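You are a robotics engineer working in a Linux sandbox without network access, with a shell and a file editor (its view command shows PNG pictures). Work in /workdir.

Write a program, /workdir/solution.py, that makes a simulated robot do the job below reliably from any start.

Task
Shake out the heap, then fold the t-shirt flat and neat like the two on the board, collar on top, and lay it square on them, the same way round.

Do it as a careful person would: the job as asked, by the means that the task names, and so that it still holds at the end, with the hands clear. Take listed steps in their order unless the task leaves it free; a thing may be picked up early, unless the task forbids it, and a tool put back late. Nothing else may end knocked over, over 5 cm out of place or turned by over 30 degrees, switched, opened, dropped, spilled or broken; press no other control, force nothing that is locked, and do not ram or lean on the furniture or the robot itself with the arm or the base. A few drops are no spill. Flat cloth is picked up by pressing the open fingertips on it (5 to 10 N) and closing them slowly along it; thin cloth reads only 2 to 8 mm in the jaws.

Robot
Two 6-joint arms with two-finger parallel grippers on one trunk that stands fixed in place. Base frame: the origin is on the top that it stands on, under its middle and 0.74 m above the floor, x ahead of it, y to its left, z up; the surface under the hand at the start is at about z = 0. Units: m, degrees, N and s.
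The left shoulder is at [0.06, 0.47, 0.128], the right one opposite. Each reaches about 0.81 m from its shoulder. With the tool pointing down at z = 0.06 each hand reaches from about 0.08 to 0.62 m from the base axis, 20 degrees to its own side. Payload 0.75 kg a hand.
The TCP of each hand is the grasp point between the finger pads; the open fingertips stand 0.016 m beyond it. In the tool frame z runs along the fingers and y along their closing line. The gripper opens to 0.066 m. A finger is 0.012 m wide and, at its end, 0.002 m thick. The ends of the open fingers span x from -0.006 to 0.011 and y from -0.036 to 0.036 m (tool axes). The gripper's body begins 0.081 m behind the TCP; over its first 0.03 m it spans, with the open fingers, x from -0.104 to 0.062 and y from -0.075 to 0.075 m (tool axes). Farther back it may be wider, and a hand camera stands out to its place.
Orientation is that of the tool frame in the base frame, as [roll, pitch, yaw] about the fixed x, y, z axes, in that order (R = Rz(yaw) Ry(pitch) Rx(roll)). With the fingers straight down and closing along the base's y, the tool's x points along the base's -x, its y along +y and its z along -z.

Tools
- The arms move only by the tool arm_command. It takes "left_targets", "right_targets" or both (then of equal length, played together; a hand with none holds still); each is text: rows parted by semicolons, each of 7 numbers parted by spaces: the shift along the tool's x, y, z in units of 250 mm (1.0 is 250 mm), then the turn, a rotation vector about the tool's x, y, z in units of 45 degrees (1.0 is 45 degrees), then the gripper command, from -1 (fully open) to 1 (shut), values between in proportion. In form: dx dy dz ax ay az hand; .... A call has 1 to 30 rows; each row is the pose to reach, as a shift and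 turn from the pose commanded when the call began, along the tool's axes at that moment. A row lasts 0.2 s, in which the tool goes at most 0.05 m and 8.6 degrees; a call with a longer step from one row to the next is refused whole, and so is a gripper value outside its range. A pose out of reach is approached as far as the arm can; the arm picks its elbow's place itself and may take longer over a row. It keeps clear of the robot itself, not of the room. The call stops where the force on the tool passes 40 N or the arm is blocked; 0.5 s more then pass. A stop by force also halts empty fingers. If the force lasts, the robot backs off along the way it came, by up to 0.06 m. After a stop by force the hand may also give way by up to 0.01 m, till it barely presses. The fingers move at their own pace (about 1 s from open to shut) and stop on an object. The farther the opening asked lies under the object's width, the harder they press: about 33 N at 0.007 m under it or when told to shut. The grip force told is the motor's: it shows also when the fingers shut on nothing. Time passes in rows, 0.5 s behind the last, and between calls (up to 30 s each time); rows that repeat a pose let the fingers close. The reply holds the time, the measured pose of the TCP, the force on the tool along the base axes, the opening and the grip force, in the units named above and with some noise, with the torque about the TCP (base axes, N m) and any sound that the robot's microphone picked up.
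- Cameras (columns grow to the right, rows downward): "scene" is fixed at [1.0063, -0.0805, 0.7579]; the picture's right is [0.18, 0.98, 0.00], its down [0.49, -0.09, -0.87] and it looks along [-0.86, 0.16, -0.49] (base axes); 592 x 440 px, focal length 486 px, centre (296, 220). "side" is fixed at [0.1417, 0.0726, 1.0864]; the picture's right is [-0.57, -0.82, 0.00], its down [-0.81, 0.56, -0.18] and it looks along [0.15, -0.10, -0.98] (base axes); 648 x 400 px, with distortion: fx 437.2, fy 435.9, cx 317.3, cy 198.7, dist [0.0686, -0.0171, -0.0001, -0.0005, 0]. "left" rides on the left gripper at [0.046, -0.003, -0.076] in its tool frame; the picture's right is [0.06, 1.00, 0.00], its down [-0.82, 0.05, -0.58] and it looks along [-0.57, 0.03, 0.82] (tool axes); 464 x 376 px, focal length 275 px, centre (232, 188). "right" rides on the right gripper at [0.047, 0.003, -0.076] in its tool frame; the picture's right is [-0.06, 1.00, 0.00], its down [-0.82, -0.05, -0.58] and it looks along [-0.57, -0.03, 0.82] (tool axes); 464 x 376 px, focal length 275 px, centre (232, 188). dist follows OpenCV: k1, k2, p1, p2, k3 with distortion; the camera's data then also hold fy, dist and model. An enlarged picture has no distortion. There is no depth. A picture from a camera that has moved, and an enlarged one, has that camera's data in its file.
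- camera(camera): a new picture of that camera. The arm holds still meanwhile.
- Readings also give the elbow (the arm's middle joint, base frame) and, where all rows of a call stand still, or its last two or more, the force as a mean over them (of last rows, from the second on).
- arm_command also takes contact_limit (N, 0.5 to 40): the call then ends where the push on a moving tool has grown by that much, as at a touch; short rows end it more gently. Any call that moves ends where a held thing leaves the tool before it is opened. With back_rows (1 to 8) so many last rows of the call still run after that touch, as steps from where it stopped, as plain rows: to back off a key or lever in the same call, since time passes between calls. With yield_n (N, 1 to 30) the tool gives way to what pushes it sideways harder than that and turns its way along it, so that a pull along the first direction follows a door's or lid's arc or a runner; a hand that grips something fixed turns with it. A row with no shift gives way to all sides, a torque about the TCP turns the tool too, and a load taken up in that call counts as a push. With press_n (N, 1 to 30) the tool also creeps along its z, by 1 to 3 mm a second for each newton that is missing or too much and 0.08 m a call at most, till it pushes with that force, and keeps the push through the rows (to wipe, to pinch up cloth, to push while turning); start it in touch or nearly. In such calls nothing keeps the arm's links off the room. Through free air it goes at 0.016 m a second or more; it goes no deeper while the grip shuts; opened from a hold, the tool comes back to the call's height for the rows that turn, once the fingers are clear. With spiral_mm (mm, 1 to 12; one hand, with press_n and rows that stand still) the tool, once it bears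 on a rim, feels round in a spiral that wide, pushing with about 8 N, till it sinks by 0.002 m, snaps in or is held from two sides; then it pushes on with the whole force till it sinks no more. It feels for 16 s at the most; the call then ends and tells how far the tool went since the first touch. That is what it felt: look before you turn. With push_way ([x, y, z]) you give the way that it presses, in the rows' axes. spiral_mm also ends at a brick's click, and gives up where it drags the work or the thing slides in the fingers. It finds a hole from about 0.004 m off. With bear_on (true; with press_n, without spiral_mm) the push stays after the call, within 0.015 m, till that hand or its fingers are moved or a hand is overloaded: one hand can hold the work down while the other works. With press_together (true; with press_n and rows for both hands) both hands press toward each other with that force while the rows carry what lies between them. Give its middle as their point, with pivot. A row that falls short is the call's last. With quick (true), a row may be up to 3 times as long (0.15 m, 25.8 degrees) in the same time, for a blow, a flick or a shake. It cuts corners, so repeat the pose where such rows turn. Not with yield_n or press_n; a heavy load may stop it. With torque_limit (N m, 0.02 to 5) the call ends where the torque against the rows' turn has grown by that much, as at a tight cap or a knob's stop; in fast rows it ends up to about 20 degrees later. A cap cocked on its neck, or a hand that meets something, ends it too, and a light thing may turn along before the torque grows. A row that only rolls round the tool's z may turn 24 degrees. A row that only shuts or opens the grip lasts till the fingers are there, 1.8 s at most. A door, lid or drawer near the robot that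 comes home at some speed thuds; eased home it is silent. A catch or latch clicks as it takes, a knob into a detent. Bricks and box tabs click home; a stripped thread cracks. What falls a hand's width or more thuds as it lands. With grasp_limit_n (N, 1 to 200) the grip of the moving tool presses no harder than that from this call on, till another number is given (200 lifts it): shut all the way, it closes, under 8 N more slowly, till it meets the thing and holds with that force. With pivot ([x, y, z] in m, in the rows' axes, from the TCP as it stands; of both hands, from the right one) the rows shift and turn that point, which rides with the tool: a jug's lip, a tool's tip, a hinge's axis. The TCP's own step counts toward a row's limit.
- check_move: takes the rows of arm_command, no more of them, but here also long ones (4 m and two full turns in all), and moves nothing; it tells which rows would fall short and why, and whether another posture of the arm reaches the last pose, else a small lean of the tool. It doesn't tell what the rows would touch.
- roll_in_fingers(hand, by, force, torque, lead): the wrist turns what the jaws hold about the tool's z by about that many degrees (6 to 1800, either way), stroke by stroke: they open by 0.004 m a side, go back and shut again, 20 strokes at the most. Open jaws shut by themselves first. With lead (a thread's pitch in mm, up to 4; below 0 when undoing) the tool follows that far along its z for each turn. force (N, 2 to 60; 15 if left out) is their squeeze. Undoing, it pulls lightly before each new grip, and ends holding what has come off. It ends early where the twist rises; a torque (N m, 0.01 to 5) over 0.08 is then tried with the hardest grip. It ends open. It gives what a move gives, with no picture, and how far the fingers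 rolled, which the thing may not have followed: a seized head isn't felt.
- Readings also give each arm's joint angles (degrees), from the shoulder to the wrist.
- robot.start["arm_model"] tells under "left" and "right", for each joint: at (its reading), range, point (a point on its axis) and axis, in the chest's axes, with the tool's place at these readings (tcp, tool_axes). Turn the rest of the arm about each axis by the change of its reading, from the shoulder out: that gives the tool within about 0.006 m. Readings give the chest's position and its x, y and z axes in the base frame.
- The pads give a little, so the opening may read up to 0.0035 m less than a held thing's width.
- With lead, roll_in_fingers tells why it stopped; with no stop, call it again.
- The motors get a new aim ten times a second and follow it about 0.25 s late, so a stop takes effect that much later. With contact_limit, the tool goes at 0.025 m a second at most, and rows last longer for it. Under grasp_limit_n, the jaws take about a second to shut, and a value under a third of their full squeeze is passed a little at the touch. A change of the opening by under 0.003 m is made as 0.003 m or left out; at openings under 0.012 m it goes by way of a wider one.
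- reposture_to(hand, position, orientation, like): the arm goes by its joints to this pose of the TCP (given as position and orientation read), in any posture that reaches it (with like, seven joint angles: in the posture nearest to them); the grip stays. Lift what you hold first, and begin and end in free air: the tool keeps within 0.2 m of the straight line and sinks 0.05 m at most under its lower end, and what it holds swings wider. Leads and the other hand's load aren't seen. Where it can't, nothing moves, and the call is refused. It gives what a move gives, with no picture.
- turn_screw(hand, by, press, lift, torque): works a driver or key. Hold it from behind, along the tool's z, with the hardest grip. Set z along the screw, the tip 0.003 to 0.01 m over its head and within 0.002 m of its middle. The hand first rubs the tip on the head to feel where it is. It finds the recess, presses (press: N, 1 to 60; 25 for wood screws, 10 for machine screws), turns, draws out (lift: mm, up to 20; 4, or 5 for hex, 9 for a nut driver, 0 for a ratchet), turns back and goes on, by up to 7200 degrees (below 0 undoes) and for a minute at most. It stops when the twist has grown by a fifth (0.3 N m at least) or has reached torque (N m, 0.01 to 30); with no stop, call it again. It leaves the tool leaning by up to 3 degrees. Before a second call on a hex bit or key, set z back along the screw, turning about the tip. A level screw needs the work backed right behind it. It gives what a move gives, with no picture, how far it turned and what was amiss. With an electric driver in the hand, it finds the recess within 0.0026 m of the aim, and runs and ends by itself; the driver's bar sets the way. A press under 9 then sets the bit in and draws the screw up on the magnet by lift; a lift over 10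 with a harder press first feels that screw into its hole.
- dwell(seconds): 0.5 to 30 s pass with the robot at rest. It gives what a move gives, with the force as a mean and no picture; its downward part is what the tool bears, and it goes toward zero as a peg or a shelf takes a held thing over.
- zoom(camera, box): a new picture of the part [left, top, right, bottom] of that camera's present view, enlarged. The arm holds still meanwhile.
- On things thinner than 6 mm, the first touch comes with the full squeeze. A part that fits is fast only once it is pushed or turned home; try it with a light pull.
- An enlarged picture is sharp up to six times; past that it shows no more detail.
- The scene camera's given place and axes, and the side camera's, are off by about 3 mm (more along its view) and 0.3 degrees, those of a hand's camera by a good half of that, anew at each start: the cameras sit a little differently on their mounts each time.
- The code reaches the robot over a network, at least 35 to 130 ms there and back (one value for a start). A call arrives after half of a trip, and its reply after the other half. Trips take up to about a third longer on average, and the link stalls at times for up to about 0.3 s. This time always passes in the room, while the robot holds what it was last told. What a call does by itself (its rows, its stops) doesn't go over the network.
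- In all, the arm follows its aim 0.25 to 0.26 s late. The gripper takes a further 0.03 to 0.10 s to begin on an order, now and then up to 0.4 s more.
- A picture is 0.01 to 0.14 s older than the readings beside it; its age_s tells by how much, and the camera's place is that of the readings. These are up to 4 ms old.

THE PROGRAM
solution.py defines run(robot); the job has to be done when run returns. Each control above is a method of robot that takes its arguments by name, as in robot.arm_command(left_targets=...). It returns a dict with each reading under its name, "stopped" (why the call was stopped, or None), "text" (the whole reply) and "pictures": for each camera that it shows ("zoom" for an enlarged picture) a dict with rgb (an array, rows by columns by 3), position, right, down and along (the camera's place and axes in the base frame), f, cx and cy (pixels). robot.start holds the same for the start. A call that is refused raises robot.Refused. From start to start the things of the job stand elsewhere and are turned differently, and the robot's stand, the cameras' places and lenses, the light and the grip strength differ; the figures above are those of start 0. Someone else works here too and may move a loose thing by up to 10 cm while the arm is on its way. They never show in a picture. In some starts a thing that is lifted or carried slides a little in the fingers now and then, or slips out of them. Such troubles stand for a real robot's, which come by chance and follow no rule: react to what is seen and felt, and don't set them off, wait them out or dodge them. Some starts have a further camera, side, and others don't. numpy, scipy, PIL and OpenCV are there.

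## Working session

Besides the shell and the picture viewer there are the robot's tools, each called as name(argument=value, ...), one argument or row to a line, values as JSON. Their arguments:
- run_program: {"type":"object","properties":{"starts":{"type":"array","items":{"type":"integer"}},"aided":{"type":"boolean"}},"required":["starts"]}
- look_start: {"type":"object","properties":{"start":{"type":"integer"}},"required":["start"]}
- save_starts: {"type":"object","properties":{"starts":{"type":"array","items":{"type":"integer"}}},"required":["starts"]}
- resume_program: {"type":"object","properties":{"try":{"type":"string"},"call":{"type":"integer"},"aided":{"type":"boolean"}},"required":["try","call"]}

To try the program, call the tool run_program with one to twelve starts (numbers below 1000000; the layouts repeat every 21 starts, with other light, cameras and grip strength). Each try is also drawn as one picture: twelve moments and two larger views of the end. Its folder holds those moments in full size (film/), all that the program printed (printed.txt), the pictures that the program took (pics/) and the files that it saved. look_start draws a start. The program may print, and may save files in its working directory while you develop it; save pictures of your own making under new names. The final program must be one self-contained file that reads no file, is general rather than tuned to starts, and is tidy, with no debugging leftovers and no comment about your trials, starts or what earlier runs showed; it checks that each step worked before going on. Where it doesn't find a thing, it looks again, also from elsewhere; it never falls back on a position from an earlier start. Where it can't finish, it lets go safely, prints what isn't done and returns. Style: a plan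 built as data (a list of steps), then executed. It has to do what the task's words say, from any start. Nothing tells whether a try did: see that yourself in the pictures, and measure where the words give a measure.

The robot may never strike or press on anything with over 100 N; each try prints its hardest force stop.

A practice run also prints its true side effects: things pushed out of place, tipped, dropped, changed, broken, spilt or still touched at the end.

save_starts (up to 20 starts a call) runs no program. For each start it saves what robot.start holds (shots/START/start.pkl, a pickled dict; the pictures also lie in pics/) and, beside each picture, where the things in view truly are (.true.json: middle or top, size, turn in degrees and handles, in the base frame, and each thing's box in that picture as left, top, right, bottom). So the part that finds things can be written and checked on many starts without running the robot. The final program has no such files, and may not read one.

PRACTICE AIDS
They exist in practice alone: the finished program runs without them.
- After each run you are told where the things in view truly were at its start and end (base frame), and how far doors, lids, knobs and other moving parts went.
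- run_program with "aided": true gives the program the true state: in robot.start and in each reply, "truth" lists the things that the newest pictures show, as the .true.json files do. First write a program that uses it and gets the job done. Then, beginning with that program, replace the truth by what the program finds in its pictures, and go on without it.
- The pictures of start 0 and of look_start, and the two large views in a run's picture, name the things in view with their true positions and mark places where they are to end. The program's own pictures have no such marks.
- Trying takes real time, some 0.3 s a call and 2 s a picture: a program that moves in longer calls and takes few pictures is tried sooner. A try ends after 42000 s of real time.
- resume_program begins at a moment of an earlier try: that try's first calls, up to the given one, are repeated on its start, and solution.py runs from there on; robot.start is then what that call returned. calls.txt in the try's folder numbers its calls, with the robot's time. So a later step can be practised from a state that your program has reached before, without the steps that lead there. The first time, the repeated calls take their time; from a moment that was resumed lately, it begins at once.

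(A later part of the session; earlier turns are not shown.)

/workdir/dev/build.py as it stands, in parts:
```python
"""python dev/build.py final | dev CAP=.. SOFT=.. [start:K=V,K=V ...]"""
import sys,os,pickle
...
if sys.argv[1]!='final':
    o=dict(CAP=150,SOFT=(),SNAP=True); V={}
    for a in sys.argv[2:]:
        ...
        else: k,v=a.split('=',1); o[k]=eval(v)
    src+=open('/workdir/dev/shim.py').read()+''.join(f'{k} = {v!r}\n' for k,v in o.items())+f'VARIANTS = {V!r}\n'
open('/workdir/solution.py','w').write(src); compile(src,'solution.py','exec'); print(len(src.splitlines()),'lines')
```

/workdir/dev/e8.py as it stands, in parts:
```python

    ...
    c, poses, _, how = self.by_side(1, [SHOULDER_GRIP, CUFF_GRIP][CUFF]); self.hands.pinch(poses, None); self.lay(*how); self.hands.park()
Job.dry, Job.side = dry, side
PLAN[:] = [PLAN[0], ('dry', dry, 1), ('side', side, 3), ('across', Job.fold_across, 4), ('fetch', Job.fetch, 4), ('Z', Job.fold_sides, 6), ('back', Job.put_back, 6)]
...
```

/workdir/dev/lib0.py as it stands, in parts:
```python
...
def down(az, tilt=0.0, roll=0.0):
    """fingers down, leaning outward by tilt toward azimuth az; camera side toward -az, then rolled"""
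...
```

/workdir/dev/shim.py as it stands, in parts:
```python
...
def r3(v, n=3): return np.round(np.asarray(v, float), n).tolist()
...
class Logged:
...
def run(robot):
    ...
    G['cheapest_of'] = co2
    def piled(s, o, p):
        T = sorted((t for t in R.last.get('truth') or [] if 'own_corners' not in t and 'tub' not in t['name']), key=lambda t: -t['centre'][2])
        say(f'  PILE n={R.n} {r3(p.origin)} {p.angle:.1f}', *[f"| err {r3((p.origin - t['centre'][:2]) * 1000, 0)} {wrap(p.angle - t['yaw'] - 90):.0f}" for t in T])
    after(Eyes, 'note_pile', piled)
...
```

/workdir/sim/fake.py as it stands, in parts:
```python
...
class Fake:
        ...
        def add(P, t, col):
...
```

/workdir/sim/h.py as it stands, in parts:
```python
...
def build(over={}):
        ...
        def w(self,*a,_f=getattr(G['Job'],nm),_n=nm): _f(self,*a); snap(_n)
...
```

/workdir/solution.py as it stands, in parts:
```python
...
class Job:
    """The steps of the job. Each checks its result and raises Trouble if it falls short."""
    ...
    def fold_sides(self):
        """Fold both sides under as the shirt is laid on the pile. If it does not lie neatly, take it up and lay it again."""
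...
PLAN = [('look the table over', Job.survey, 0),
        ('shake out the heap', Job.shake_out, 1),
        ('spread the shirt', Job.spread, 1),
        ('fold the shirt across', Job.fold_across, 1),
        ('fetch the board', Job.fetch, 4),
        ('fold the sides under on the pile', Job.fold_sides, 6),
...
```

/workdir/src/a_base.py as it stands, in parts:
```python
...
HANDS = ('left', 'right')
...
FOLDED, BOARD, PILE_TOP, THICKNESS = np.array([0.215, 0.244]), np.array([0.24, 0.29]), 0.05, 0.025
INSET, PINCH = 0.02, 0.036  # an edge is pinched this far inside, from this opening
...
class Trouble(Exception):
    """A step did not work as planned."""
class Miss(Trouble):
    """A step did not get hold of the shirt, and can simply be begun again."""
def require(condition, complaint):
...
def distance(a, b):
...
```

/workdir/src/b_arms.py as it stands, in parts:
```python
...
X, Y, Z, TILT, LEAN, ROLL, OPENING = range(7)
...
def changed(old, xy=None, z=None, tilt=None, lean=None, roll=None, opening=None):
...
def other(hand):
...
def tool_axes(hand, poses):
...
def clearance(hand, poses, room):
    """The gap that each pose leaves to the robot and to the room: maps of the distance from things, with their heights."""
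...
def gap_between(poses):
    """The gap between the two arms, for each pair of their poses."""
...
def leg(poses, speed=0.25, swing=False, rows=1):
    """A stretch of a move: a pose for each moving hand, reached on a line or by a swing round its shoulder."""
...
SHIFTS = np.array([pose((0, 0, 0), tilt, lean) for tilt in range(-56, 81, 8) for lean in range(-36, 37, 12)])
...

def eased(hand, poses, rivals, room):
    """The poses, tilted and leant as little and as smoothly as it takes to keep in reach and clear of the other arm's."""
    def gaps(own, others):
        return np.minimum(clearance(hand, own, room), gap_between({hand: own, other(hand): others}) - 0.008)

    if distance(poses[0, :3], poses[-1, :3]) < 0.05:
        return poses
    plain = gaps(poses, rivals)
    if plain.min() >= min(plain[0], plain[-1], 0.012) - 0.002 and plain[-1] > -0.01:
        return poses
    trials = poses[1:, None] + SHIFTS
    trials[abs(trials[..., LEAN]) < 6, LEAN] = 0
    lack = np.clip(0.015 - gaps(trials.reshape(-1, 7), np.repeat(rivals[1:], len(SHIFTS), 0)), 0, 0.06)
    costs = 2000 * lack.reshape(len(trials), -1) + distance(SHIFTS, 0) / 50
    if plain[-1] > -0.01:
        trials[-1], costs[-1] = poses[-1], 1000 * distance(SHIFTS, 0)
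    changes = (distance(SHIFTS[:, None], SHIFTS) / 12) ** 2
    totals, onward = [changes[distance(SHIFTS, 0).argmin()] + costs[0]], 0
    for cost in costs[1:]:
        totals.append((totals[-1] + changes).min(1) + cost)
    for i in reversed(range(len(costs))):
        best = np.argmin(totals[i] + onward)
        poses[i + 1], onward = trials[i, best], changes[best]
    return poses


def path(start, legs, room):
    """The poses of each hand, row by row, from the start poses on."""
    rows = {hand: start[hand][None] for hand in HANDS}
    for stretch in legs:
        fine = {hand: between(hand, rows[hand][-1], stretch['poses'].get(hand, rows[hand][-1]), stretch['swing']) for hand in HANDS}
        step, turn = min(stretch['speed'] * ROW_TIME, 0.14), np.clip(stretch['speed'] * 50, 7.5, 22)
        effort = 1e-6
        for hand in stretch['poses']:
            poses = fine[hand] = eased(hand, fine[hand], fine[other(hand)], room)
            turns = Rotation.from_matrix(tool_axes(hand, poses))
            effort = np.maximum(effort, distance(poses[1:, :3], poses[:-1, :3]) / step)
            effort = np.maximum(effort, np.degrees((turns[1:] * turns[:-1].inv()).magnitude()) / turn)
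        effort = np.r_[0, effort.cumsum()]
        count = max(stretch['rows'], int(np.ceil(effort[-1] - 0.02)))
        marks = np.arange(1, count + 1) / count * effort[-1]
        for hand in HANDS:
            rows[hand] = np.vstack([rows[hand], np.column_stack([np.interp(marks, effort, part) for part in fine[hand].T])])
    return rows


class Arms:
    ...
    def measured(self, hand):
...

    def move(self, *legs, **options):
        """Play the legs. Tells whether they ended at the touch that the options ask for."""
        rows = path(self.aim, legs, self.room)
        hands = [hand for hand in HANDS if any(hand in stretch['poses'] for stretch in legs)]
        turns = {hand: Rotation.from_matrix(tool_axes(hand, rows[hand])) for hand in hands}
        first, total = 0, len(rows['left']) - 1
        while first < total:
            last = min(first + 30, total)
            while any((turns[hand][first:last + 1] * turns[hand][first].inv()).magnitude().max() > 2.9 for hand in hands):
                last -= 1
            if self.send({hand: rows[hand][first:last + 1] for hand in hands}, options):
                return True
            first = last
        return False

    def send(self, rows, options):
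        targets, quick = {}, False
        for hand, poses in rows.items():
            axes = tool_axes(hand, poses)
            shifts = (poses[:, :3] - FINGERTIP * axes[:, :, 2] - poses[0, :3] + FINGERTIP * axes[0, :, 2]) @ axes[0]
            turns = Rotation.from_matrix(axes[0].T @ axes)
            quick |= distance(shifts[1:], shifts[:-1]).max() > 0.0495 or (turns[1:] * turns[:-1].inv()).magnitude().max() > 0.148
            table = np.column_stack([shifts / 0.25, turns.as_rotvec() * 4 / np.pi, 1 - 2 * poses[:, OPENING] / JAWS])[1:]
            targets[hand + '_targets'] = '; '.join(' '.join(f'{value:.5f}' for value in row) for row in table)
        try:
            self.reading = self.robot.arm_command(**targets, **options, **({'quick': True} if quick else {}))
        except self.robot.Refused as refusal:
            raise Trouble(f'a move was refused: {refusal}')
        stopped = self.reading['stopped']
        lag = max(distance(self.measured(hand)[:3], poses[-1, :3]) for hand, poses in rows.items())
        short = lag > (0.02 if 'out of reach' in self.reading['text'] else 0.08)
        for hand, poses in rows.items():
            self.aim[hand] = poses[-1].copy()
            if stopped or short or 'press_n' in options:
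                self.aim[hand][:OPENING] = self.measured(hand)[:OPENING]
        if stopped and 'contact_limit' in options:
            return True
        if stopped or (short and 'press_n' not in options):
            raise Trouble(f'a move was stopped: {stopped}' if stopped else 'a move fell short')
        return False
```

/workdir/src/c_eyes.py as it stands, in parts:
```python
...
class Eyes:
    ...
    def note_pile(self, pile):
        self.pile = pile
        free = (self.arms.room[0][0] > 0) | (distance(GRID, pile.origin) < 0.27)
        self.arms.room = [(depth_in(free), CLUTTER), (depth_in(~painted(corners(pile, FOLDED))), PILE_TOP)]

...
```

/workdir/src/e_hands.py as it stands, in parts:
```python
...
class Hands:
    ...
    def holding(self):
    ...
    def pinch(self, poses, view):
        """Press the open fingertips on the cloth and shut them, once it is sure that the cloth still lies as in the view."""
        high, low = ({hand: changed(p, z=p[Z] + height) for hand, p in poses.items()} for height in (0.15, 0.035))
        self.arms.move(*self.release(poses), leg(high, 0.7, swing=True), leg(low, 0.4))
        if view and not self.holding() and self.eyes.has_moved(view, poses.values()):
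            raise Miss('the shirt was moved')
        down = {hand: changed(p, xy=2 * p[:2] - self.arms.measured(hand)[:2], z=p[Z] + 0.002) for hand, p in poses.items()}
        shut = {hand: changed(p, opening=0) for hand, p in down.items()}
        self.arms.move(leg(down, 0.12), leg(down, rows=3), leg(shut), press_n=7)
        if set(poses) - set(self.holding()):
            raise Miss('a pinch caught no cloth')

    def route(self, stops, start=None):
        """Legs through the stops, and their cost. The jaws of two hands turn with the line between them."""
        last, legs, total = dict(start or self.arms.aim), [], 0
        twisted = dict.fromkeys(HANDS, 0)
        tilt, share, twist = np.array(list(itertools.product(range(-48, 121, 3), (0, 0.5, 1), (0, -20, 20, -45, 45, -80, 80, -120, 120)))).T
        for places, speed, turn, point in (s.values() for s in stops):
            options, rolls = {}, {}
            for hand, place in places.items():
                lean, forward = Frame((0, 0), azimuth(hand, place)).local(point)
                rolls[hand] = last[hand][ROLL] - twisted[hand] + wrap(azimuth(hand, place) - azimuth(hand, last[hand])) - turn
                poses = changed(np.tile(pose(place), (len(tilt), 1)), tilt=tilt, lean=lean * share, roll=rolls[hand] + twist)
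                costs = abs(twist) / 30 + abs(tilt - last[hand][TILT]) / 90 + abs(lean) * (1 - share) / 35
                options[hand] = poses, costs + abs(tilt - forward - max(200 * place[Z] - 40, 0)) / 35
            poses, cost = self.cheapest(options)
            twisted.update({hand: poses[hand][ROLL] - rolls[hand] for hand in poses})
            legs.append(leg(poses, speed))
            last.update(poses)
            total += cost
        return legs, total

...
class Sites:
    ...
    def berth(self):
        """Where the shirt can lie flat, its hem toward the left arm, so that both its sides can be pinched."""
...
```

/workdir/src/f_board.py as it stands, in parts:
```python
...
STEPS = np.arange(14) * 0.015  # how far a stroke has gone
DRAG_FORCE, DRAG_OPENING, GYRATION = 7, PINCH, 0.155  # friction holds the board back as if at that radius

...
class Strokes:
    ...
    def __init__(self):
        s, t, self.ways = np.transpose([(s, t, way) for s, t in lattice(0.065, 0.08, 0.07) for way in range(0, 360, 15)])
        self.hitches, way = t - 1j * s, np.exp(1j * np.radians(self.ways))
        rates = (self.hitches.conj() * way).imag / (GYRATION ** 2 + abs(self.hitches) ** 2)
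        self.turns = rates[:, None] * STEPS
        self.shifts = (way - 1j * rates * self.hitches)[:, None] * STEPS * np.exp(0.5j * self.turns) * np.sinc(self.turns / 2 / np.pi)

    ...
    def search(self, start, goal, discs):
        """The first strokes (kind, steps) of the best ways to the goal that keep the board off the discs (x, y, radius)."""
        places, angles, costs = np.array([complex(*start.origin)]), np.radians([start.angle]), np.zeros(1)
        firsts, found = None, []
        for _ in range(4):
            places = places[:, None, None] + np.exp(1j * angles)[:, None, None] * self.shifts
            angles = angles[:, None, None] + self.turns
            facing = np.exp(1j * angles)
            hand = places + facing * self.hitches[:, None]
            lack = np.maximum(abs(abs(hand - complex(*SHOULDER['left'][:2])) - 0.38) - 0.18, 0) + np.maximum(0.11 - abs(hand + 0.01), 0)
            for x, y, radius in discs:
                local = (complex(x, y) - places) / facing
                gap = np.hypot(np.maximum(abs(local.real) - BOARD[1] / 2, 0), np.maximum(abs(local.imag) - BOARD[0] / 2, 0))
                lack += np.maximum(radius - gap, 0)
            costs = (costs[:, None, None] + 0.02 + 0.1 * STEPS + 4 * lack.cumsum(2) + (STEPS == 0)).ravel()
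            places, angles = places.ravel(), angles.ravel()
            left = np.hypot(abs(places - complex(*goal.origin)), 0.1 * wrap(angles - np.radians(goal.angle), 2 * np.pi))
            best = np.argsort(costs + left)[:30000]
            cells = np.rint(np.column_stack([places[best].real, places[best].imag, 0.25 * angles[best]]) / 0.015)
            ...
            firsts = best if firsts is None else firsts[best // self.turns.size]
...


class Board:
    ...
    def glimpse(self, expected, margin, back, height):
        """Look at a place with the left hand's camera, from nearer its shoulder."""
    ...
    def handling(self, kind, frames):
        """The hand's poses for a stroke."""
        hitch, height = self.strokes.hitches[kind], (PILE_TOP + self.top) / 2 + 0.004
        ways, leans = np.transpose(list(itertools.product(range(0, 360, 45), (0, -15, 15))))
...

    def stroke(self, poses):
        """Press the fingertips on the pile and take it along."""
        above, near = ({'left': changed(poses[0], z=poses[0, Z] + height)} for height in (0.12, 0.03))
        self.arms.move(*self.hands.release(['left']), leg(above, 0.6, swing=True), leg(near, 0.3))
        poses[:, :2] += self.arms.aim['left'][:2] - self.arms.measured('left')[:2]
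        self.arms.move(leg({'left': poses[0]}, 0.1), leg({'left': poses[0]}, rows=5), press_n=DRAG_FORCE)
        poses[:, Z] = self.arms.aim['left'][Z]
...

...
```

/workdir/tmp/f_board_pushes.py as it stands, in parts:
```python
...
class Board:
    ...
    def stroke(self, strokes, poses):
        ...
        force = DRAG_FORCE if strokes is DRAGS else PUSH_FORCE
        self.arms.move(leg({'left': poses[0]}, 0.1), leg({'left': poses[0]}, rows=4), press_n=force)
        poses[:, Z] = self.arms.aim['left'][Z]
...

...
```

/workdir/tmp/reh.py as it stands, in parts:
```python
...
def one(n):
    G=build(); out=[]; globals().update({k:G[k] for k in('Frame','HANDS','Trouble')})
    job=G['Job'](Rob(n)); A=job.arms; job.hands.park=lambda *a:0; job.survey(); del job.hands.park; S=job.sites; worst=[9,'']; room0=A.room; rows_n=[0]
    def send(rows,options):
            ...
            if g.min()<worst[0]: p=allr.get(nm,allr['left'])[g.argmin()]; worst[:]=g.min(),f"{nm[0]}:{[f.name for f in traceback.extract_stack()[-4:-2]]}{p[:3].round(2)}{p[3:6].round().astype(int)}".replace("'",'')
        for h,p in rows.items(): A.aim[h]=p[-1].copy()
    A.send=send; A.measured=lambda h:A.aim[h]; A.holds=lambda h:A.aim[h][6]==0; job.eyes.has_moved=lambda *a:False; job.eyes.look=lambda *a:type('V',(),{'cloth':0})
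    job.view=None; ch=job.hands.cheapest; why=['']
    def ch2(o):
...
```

```bash
cd /workdir; for n in 5 12; do python tmp/bl.py 013 $n | cut -c1-130 | head -34; grep -m1 PILE runs/013_start$n/log.txt; done; python - <<'E'
import cv2,glob,numpy as np
ims=[]
for n in (5,12,2):
    for c in ('side','scene'):
        f=sorted(glob.glob(f'runs/013_start{n}/my*_{c}.png')); ims.append([cv2.resize(cv2.imread(x),(480,330)) for x in (f[0],f[-1])])
cv2.imwrite('tmp/o.png',np.vstack([np.hstack(ims[i]+ims[i+1]) for i in (0,2,4)]))
E
```

```text
-- 5
PILE n=21 [-0.311, 0.204] 48.6
STROKE (-0.07,0.00) 315x9 -> [-0.187, 0.188] 36.0
    [22 11   [0.0,0.0,1.9] aim=[-0.36,0.247,0.084][0,0,-21]got=[-0.357,0.238,0.08][-1,-1,-20]
    [23 7 P  [2.5,1.0,6.6] aim=[-0.363,0.256,0.054][0,0,-21]got=[-0.359,0.245,0.037][-0,-0,-20]
    [24 10 P  [-7.2,-1.5,9.9] aim=[-0.228,0.25,0.037][0,0,3]got=[-0.239,0.253,0.035][1,0,2]
PILE n=27 [-0.195, 0.202] 35.9
STROKE (-0.07,0.08) 330x11 -> [-0.074, 0.204] 9.6
    [28 9   [0.3,-1.5,1.5] aim=[-0.168,0.302,0.084][0,0,-44]got=[-0.16,0.302,0.08][-1,-0,-44]
    [29 7 P  [2.7,0.5,8.3] aim=[-0.177,0.301,0.054][0,0,-44]got=[-0.169,0.301,0.038][-1,-0,-44]
    [30 12 P  [-5.0,-0.9,9.6] aim=[-0.015,0.281,0.038][0,0,16]got=[-0.021,0.279,0.038][1,1,15]
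PILE n=33 [-0.077, 0.196] 17.5
STROKE (-0.07,0.08) 330x8 -> [0.009, 0.174] -1.6
    [34 8   [0.0,-1.1,1.2] aim=[-0.02,0.282,0.084][0,0,-41]got=[-0.016,0.284,0.084][-1,-1,-40]
    [35 7 P  [-0.3,0.2,3.8] aim=[-0.023,0.279,0.054][0,0,-41]got=[-0.02,0.282,0.041][-1,0,-41]
    [36 9 P  [-4.2,6.2,9.3] aim=[0.087,0.234,0.041][0,0,9]got=[0.082,0.237,0.039][-0,0,8]
PILE n=39 [0.006, 0.171] 1.3
STROKE (-0.00,0.08) 150x13 -> [-0.172, 0.221] 16.0
    [63 9   [-0.6,-0.4,1.7] aim=[0.086,0.173,0.096][0,0,49]got=[0.091,0.173,0.098][-0,0,48]
    [64 7 P  [0.7,-1.0,1.8] aim=[0.081,0.172,0.066][0,0,49]got=[0.087,0.172,0.047][0,0,49]
    [65 14 P  [6.5,1.5,8.8] aim=[-0.1,0.243,0.047][0,0,-5]got=[-0.094,0.241,0.037][-0,-0,-4]
PILE n=68 [-0.149, 0.208] 12.7
STROKE (-0.07,0.08) 150x13 -> [-0.29, 0.192] 43.7
    [69 8   [-2.4,-1.8,1.8] aim=[-0.05,0.266,0.209][0,0,29]got=[-0.048,0.27,0.206][-1,0,28]
    [70 3   [-0.2,-0.5,1.4] aim=[-0.085,0.289,0.096][0,0,39]got=[-0.088,0.292,0.099][-0,0,37]
    [71 7 P  [-0.4,-1.4,2.6] aim=[-0.082,0.285,0.066][0,0,39]got=[-0.087,0.29,0.047][-0,-0,38]
    [72 14 P  [7.6,2.4,8.3] aim=[-0.275,0.291,0.047][0,0,-16]got=[-0.267,0.286,0.035][-0,-0,-16]
PILE n=75 [-0.277, 0.178] 44.4
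STROKE (-0.07,0.00) 105x3 -> [-0.315, 0.201] 45.9
    [76 11   [-0.5,0.6,1.9] aim=[-0.323,0.224,0.096][0,0,-12]got=[-0.327,0.23,0.095][0,0,-12]
    [77 7 P  [-0.5,0.2,3.1] aim=[-0.318,0.219,0.066][0,0,-12]got=[-0.324,0.226,0.042][0,0,-12]
    [78 4 P  [5.0,0.6,6.6] aim=[-0.357,0.241,0.042][0,0,-18]got=[-0.35,0.233,0.035][-0,-0,-17]
PILE n=81 [-0.301, 0.186] 46.0
  PILE n=21 [-0.311, 0.204] 48.6
-- 12
PILE n=21 [-0.28, 0.238] 22.6
STROKE (-0.07,-0.08) 330x9 -> [-0.149, 0.21] 18.9
    [22 8   [4.7,5.1,-4.2] aim=[-0.277,0.29,0.197][0,0,2]got=[-0.27,0.29,0.196][-1,0,2]
    [23 3   [-1.6,-0.6,2.0] aim=[-0.379,0.267,0.084][0,0,2]got=[-0.378,0.264,0.085][-1,0,2]
    [24 7 P  [-1.6,-2.2,4.6] aim=[-0.38,0.27,0.054][0,0,2]got=[-0.379,0.267,0.039][-0,0,2]
    [25 10 P  [-6.7,-0.5,11.6] aim=[-0.246,0.249,0.039][0,0,17]got=[-0.256,0.253,0.036][1,1,17]
PILE n=29 [-0.155, 0.219] 19.0
STROKE (-0.00,0.08) 315x8 -> [-0.058, 0.172] 6.3
    [30 9   [1.5,-1.6,3.5] aim=[-0.08,0.245,0.084][0,0,-6]got=[-0.071,0.243,0.083][-1,-0,-5]
    [31 7 P  [1.2,-0.5,6.8] aim=[-0.089,0.248,0.054][0,0,-6]got=[-0.079,0.245,0.04][-1,-1,-5]
    [32 9 P  [-1.8,7.2,9.2] aim=[0.012,0.184,0.04][0,0,31]got=[0.004,0.188,0.037][-0,0,30]
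PILE n=35 [-0.079, 0.179] 8.6
STROKE (-0.07,0.00) 0x7 -> [0.01, 0.181] -5.3
    [36 9   [0.4,-2.0,1.6] aim=[-0.089,0.243,0.084][0,0,3]got=[-0.08,0.24,0.084][0,-0,4]
    [37 7 P  [0.2,0.1,8.3] aim=[-0.097,0.246,0.054][0,0,3]got=[-0.089,0.241,0.041][0,-0,4]
    [38 8 P  [-5.1,-4.0,8.8] aim=[0.008,0.249,0.041][0,0,39]got=[0.001,0.247,0.038][1,0,39]
PILE n=41 [-0.003, 0.183] -0.6
STROKE (-0.07,0.08) 330x2 -> [0.017, 0.174] -5.4
    [42 7   [-0.4,-1.3,2.1] aim=[0.077,0.247,0.084][0,0,5]got=[0.082,0.252,0.084][-1,-0,6]
    [43 7 P  [1.3,0.1,7.6] aim=[0.072,0.242,0.054][0,0,5]got=[0.079,0.247,0.042][-0,-0,6]
    [44 3 P  [-3.1,6.5,8.8] aim=[0.097,0.226,0.042][0,0,15]got=[0.092,0.23,0.038][-1,0,15]
PILE n=47 [0.006, 0.17] -3.9
STROKE (-0.07,0.08) 150x9 -> [-0.09, 0.196] 17.6
    [71 7   [-0.7,-1.2,2.1] aim=[0.09,0.229,0.096][0,0,11]got=[0.093,0.23,0.097][0,0,11]
    [72 7 P  [1.3,-0.4,2.6] aim=[0.088,0.228,0.066][0,0,11]got=[0.093,0.229,0.046][0,0,11]
    [73 10 P  [3.1,-1.1,10.1] aim=[-0.036,0.281,0.046][0,0,-44]got=[-0.033,0.279,0.038][0,-0,-42]
PILE n=76 [-0.074, 0.181] 15.7
STROKE (-0.07,-0.08) 135x7 -> [-0.166, 0.231] 13.8
    [77 9   [-0.8,-1.4,2.8] aim=[-0.168,0.222,0.096][0,0,-13]got=[-0.169,0.224,0.094][-1,0,-14]
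    [78 7 P  [-1.7,-0.5,4.3] aim=[-0.168,0.22,0.066][0,0,-13]got=[-0.17,0.223,0.042][-0,0,-14]
    [79 8 P  [6.7,1.3,6.2] aim=[-0.258,0.273,0.042][0,0,-27]got=[-0.251,0.269,0.031][-1,-1,-27]
PILE n=82 [-0.153, 0.221] 13.5
STROKE (-0.00,0.08) 150x9 -> [-0.281, 0.234] 23.7
  PILE n=21 [-0.28, 0.238] 22.6
```

View /workdir/tmp/o.png

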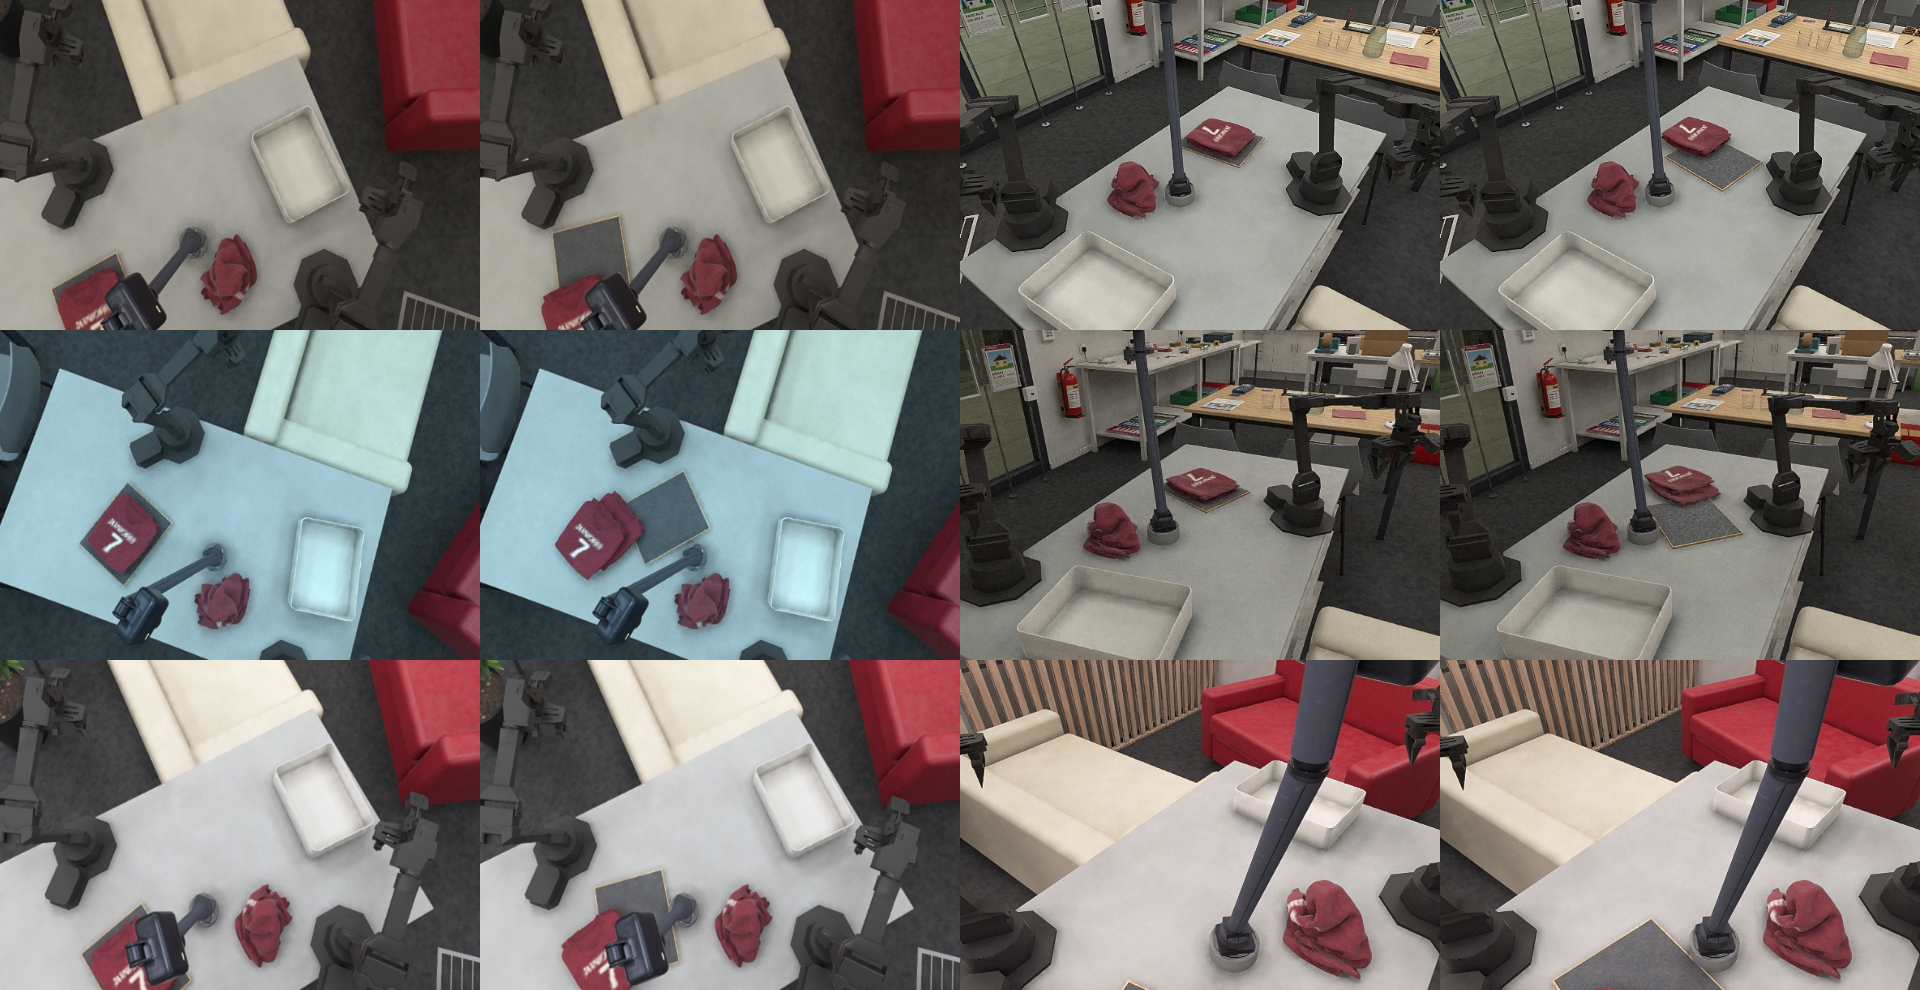

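```bash
cd /workdir; cat > tmp/cal.py <<'E'
import sys,re,glob; sys.path[:0]=['/workdir/sim']
from h import build
import numpy as np
from scipy.spatial.transform import Rotation as R
G=build(); seen=set()
for f in sorted(glob.glob('/workdir/runs/0*/log.txt')):
    L=open(f).read().splitlines()
    for i,l in enumerate(L):
        m=re.search(r'(left|right) hand out of reach.*?\(row \d+: (.*?); short by ([\d.]+)',l)
        if m and 'TEXT' in l:
            h=m[1]; x=[a for a in L[i-2:i] if a.startswith('     '+h[0]+' p=')]
            if not x: continue
            p,o=[np.array(eval(v)) for v in re.search(r'p=(\[.*?\]) o=(\[.*?\])',x[0]).groups()]
            k=(h,*np.round(p,2))
            if k in seen: continue
            seen.add(k); ax=R.from_euler('xyz',o,degrees=True).as_matrix(); ps=G['poses_from'](h,p+.016*ax[:,2],ax[None],0)
            c,r=G['balls'](h,ps); g=np.array([G['from_segment'](c,a,b)-r-rad for a,b,rad in G['MAST']])[:,0]; _,w,_,al=G['skeleton'](h,ps)
            print(f[14:25],h[0],p.round(2),ps[0,3:6].round().astype(int),m[2][-22:],m[3],'gap %.3f mast %.3f'%(G['clearance'](h,ps,[])[0],g.min()),np.unravel_index(g.argmin(),g.shape)[1],'span %.3f'%np.linalg.norm(w[0]-G['SHOULDER'][h]))
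E
python tmp/cal.py | tail -32
```

```text
011_start5/ l [-0.39  0.4   0.16] [ -4 -11  62] (1 is at the shoulder) 0.057 gap 0.070 mast 0.390 14 span 0.522
011_start5/ l [-0.43  0.39  0.16] [  0 -12  67] (1 is at the shoulder) 0.012 gap 0.040 mast 0.391 15 span 0.552
011_start5/ l [-0.43  0.39  0.17] [  0 -12  67] (1 is at the shoulder) 0.029 gap 0.035 mast 0.391 15 span 0.557
011_start8/ l [-0.07  0.13  0.28] [-1 -1  0]  meet the robot's body 0.003 gap -0.003 mast -0.003 6 span 0.509
011_start8/ l [-0.08  0.12  0.28] [ 6 -1  0]  meet the robot's body 0.002 gap -0.006 mast -0.006 6 span 0.503
011_start8/ l [-0.09  0.12  0.28] [ 6  0 -1]  meet the robot's body 0.001 gap -0.003 mast -0.003 6 span 0.504
011_start8/ l [-0.11  0.1   0.28] [ 5 -5 -1]  meet the robot's body 0.001 gap -0.004 mast -0.004 6 span 0.524
011_start8/ l [-0.32  0.13  0.26] [ 3 -3  0] the arm is stretched 0.003 gap -1.000 mast 0.153 5 span 0.606
012_start16 l [-0.15  0.39  0.06] [ 15  -5 -19]  meet the robot's body 0.012 gap 0.068 mast 0.317 5 span 0.217
012_start18 l [-0.07  0.13  0.18] [  0  -4 -34]  meet the robot's body 0.048 gap -0.002 mast -0.002 6 span 0.442
012_start2/ l [-0.11  0.33  0.03] [14  8 29]  meet the robot's body 0.011 gap 0.046 mast 0.228 5 span 0.194
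012_start2/ l [-0.28  0.4   0.15] [  2 -12  72] (1 is at the shoulder) 0.011 gap 0.163 mast 0.377 7 span 0.405
012_start2/ l [-0.3   0.4   0.15] [  2 -13  78] (1 is at the shoulder) 0.016 gap 0.165 mast 0.382 7 span 0.421
012_start2/ l [-0.31  0.39  0.15] [  2 -13  81] (1 is at the shoulder) 0.039 gap 0.161 mast 0.387 7 span 0.431
012_start2/ l [-0.31  0.39  0.16] [  1 -13  82] (1 is at the shoulder) 0.02 gap 0.151 mast 0.386 7 span 0.441
012_start20 l [-0.09  0.13  0.18] [  4   2 -37]  meet the robot's body 0.075 gap -0.002 mast -0.002 6 span 0.438
012_start4/ l [-0.3   0.22  0.27] [-14   0  -1] (1 is at the shoulder) 0.003 gap -1.000 mast 0.187 5 span 0.590
012_start5/ l [-0.1   0.12  0.19] [  2  -7 -33]  meet the robot's body 0.068 gap -0.002 mast -0.002 6 span 0.456
013_start0/ r [0.07 0.1  0.17] [ 4  0 76] the arm is stretched 0.007 gap -1.000 mast 0.064 7 span 0.606
013_start0/ r [0.06 0.09 0.16] [-1 -1 76] the arm is stretched 0.037 gap -1.000 mast 0.054 7 span 0.606
013_start0/ r [0.06 0.09 0.15] [-1 -1 76] the arm is stretched 0.036 gap -1.000 mast 0.054 7 span 0.606
013_start1/ r [0.09 0.09 0.17] [ 1  0 72] the arm is stretched 0.005 gap -1.000 mast 0.072 7 span 0.605
013_start1/ r [0.09 0.09 0.16] [ 0  0 72] the arm is stretched 0.037 gap -1.000 mast 0.072 7 span 0.606
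013_start1/ r [0.08 0.07 0.16] [-5  0 71] the arm is stretched 0.036 gap -1.000 mast 0.059 7 span 0.605
013_start18 r [0.08 0.1  0.17] [ 4  0 44] the arm is stretched 0.004 gap -1.000 mast 0.064 7 span 0.605
013_start18 r [0.08 0.1  0.18] [ 4  0 44] the arm is stretched 0.039 gap -1.000 mast 0.064 7 span 0.606
013_start18 r [0.08 0.09 0.18] [ 4  0 44] the arm is stretched 0.038 gap -1.000 mast 0.064 7 span 0.606
013_start19 l [-0.26  0.23  0.28] [-18   1   0] (1 is at the shoulder) 0.002 gap -1.000 mast 0.166 5 span 0.573
013_start4/ l [-0.29  0.22  0.28] [-12   1   0] (1 is at the shoulder) 0.004 gap -1.000 mast 0.179 5 span 0.591
013_start4/ l [-0.01  0.13  0.19] [-1 -1 20]  meet the robot's body 0.032 gap -0.002 mast -0.002 6 span 0.444
013_start4/ l [-0.02  0.12  0.2 ] [ 0  0 21]  meet the robot's body 0.026 gap -0.001 mast -0.001 6 span 0.447
013_start7/ r [0.06 0.09 0.17] [ 1  0 93] the arm is stretched 0.009 gap -1.000 mast 0.058 2 span 0.606
```

```bash
cd /workdir; python - <<'E'
p='src/b_arms.py'; s=open(p).read()
a=s.index("def eased("); b=s.index("    trials = poses[1:, None] + SHIFTS")
s=s[:a]+'''def eased(hand, poses, rivals, room, margin):
    """The poses, tilted and leant as little and as smoothly as it takes to keep in reach and clear of the other arm's."""
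    def gaps(own, others):
        return np.minimum(clearance(hand, own, room), gap_between({hand: own, other(hand): others}) - 0.008)

    plain = gaps(poses, rivals)
    short, possible = distance(poses[0, :3], poses[-1, :3]) < 0.05, clearance(hand, poses[-1:], [])[0] > margin - 0.014
    ends_well = possible and (short or plain[-1] > -0.01)
    if ends_well and (short or plain.min() >= min(plain[0], plain[-1], margin) - 0.002):
        return poses
'''+s[b:]
s=s.replace("lack = np.clip(0.015 - gaps(","lack = np.clip(margin + 0.003 - gaps(").replace("    if plain[-1] > -0.01:\n        trials[-1]","    if ends_well:\n        trials[-1]")
s=s.replace('''def path(start, legs, room):
    """The poses of each hand, row by row, from the start poses on."""
    rows = {hand: start[hand][None] for hand in HANDS}
    for stretch in legs:''','''def path(start, legs, room, margin):
    """The poses of each hand, row by row, from the start poses on, and the number of the leg that each row belongs to."""
    rows, numbers = {hand: start[hand][None] for hand in HANDS}, [0]
    for number, stretch in enumerate(legs):''')
s=s.replace("eased(hand, fine[hand], fine[other(hand)], room)","eased(hand, fine[hand], fine[other(hand)], room, margin)")
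s=s.replace('''for part in fine[hand].T])])
    return rows
''','''for part in fine[hand].T])])
        numbers += [number] * count
    return rows, numbers
''')
a=s.index("    def move(self, *legs"); b=s.index("    def send(self")
s=s[:a]+'''    def move(self, *legs, **options):
        """Play the legs. Where an arm falls short, go on from there with a wider berth."""
        for margin in (0.012, 0.03, 0.045):
            rows, numbers = path(self.aim, legs, self.room, margin)
            rows = {hand: rows[hand] for hand in HANDS if any(hand in stretch['poses'] for stretch in legs)}
            done = self.play(rows, options)
            if done == len(numbers) - 1:
                return
            off = sum(distance(poses[done:, :3], self.aim[hand][:3]) for hand, poses in rows.items())
            legs = legs[numbers[min(done + off.argmin() + 1, len(numbers) - 1)]:]
        raise Trouble('a move fell short')

    def play(self, rows, options):
        """Send the rows in as few calls as may be. Tells how many were surely reached."""
        turns = [Rotation.from_matrix(tool_axes(hand, poses)) for hand, poses in rows.items()]
        first, total = 0, len(turns[0]) - 1
        while first < total:
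            last = min(first + 30, total)
            while any((turn[first:last + 1] * turn[first].inv()).magnitude().max() > 2.9 for turn in turns):
                last -= 1
            if not self.send({hand: poses[first:last + 1] for hand, poses in rows.items()}, options):
                break
            first = last
        return first

'''+s[b:]
a=s.index("        stopped = self.reading['stopped']")
s=s[:a]+'''        stopped, pressed = self.reading['stopped'], 'press_n' in options
        lag = max(distance(self.measured(hand)[:3], poses[-1, :3]) for hand, poses in rows.items())
        short = lag > (0.02 if 'out of reach' in self.reading['text'] else 0.08) and not pressed
        for hand, poses in rows.items():
            self.aim[hand] = poses[-1].copy()
            if stopped or short or pressed:
                self.aim[hand][:OPENING] = self.measured(hand)[:OPENING]
            if stopped or short:
                self.aim[hand][OPENING] = poses[np.argmin(distance(poses[:, :3], self.aim[hand][:3])), OPENING]
        require(not stopped, f'a move was stopped: {stopped}')
        return not short
'''
open(p,'w').write(s)

p='src/e_hands.py'; s=open(p).read()
a=s.index("        down = {hand: changed(p, xy=2 * p"); b=s.index("    def route(self")
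s=s[:a]+'''        down = {hand: changed(p, xy=2 * p[:2] - self.arms.measured(hand)[:2], z=p[Z] + 0.006) for hand, p in poses.items()}
        shut = {hand: changed(p, opening=0) for hand, p in down.items()}
        with contextlib.suppress(Trouble):
            self.arms.move(leg(down, 0.1), leg(down, rows=4), leg(shut), press_n=7)
        if set(poses) - set(self.holding()):
            raise Miss('a pinch caught no cloth')

'''+s[b:]
open(p,'w').write(s)

p='src/f_board.py'; s=open(p).read()
s=s.replace("hitch, height = self.strokes.hitches[kind], (PILE_TOP + self.top) / 2 + 0.004","hitch, height = self.strokes.hitches[kind], PILE_TOP - 0.008")
s=s.replace("for height in (0.12, 0.03))","for height in (0.12, self.top - 0.01))")
s=s.replace("leg({'left': poses[0]}, rows=5), press_n","leg({'left': poses[0]}, rows=4), press_n")
s=s.replace("lack += np.maximum(radius - gap, 0)","lack += np.maximum(radius + DRIFT * STEPS - gap, 0)")
s=s.replace("DRAG_FORCE, DRAG_OPENING, GYRATION = 7, PINCH, 0.155","PULLING, DRIFT = 0.0, 0.12\nDRAG_FORCE, DRAG_OPENING, GYRATION = 9, PINCH, 0.155")
s=s.replace("costs = (costs[:, None, None] + 0.02 + 0.1 * STEPS","costs = (costs[:, None, None] + 0.02 + (0.1 + PULLING * self.pushing[:, None]) * STEPS")
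s=s.replace("        self.turns = rates[:, None] * STEPS","        self.turns, self.pushing = rates[:, None] * STEPS, np.maximum(-(self.hitches.conj() * way).real, 0) / 0.08")
open(p,'w').write(s)
p='dev/shim.py'; s=open(p).read()
s=s.replace("    def piled(s, o, p):\n","    def piled(s, o, p):\n        if TRUE and 'truth' in R.last and not any('board' in t['name'] for t in R.last['truth']): sys._getframe(2).f_locals['self'].glimpse(p, 0.1, 0.2, 0.27)\n")
s=s.replace("f\"| err {r3(","f\"| {t['name'][:1]} {r3(")
open(p,'w').write(s)
p='dev/build.py'; s=open(p).read()
s=s.replace("SNAP=True)","SNAP=True,TRUE=False)")
open(p,'w').write(s)
E
grep -n "contact_limit" src/*.py; cd tmp; timeout 550 python reh.py 0 1 4 7 8 10 13 15 18 20 2>&1 | tail -20 | cut -c1-330
```

```text
Traceback (most recent call last):
  File "/workdir/tmp/reh.py", line 53, in <module>
    with Pool(2) as p: print('\n'.join(p.map(one,[int(a) for a in sys.argv[1:]] or range(21),1)))
                                       ~~~~~^^^^^^^^^^^^^^^^^^^^^^^^^^^^^^^^^^^^^^^^^^^^^^^^^^^
multiprocessing.pool.MaybeEncodingError: Error sending result: '<multiprocessing.pool.ExceptionWithTraceback object at 0x7f148a3c7620>'. Reason: 'PicklingError("Can't pickle <class 'Trouble'>: attribute lookup Trouble on builtins failed")'
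```

```bash
cd /workdir; python - <<'E'
p='tmp/reh.py'; s=open(p).read()
s=s.replace("        for h,p in rows.items(): A.aim[h]=p[-1].copy()\n","        for h,p in rows.items(): A.aim[h]=p[-1].copy()\n        return True\n").replace("G=build(); out=[]","G=build(eval(os.environ.get('OVER','{}'))); out=[]")
open(p,'w').write(s)
E
cd tmp; OVER="dict(RETRIES=1)" timeout 550 python reh.py 0 1 4 7 8 10 13 15 18 20 2>&1 | tail -20 | cut -c1-330
```

```text
0 S 11 | C 20 | X 28 | fetch -10l:[stroke, move][-0.4   0.16  0.04][0 0 5] x3 | Z -0r:[pinch, move][0.07 0.1  0.1 ][ 1 -9 96] | back -10l:[stroke, move][0.1  0.24 0.04][ 0  0 17] x2 | [ 0.007 -0.002] 1
1 S 7 | C 20 | X 27 | fetch -10l:[stroke, move][-0.27  0.18  0.04][  0   0 -12] x3 | Z 6 | back -10l:[stroke, move][0.02 0.25 0.04][ 0  0 42] x3 | [-0.003 -0.001] 2
4 S 13 | C 27 | X 6 | fetch -10l:[stroke, move][-0.38  0.2   0.04][  0   0 -10] x3 | Z 6 | back -10l:[stroke, move][0.02 0.25 0.04][ 0  0 41] x3 | [ 0.001 -0.002] -0
7 S 17 | C 24 | X 16 | fetch -10l:[stroke, move][-0.37  0.25  0.04][  0   0 -11] x4 | Z -0r:[pinch, move][0.07 0.09 0.1 ][ 0  0 94] | back -10l:[stroke, move][-0.06  0.25  0.04][ 0  0 22] x2 | [-0.001  0.016] -0
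8 S 6 | C 16 | X 21 | fetch -10l:[stroke, move][-0.27  0.19  0.04][ 0  0 -9] x3 | Z -1r:[pinch, move][0.09 0.11 0.1 ][ 5  8 58] | back -10l:[stroke, move][0.03 0.26 0.04][ 0  0 37] x3 | [-0.009  0.002] -1
10 S 8 | C 21 | X 2 | fetch -10l:[stroke, move][-0.22  0.23  0.04][  0   0 -25] x3 | Z 1 | back -10l:[stroke, move][0.1  0.24 0.04][ 0  0 13] x2 | [-0.002  0.002] 4
13 S 10 | C 24 | X 5 | fetch -10l:[stroke, move][-0.34  0.11  0.04][  0   0 -15] x4 | Z -2l:[pinch, move][-0.09  0.11  0.2 ][ 0  0 57] | back -10l:[stroke, move][0.1  0.24 0.04][ 0  0 13] x4 | [0.005 0.007] -1
15 S 4 | C 18 | X 27 | fetch -10l:[stroke, move][-0.3   0.08  0.04][ 0  0 -3] x3 | Z -2r:[pinch, move][0.05 0.1  0.1 ][ 1 -9 98] | back -10l:[stroke, move][0.09 0.24 0.04][ 0  0 13] x2 | [-0.013 -0.017] -6
18 S 14 | C 13 | X -2r:[park, move][0.19 0.13 0.17][21 16 30] | fetch -10l:[stroke, move][-0.25  0.33  0.04][  0   0 -24] x3 | Z -0r:[pinch, move][0.37 0.05 0.01][ 5  8 57] | back -10l:[stroke, move][0.02 0.25 0.04][ 0  0 40] x3 | [0.005 0.007] 2
20 S 6 | C 25 | X 17 | fetch -10l:[stroke, move][-0.41  0.26  0.04][0 0 7] x4 | Z -2r:[park, move][0.07 0.11 0.17][12  0 98] | back -10l:[stroke, move][0.03 0.25 0.04][ 0  0 46] x3 | [0.005 0.006] 0
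```

```bash
cd /workdir; sed -i 's/(depth_in(~painted(corners(pile, FOLDED))), PILE_TOP)\]/(depth_in(~painted(corners(pile, FOLDED))), PILE_TOP - 0.01)]/' src/c_eyes.py; python - <<'E'
s=open('dev/e8.py').read()
s=s[:s.index("Job.dry, Job.side")]+'''def zed(self):
    if ZED: Job.fold_sides(self)
    self.board.top = PILE_TOP
Job.dry, Job.zed = dry, zed
PLAN[:] = [PLAN[0], ('dry', dry, 1), ('fetch', Job.fetch, 2), ('Z', zed, 4), ('back', Job.put_back, 4)]
SETBACKS, RETRIES, ZED = 3, 1, 0
'''
open('dev/e9.py','w').write(s)
E
python dev/build.py dev CAP=25 SNAP=False TRUE=True 0:ZED=1,DRAG_FORCE=7 1:ZED=1,DRAG_FORCE=10 7:ZED=1,DRAG_FORCE=14 18:ZED=1,PULLING=.3 2:DRAG_FORCE=10 4:DRAG_FORCE=7,PULLING=.3 5:DRAG_FORCE=7 12:DRAG_FORCE=10 15:DRAG_FORCE=14 16:DRAG_FORCE=10,PULLING=.3 8:DRAG_FORCE=14,PULLING=.3 17:DRAG_FORCE=5 && cat dev/e9.py >> solution.py
```

```text
1416 lines
```

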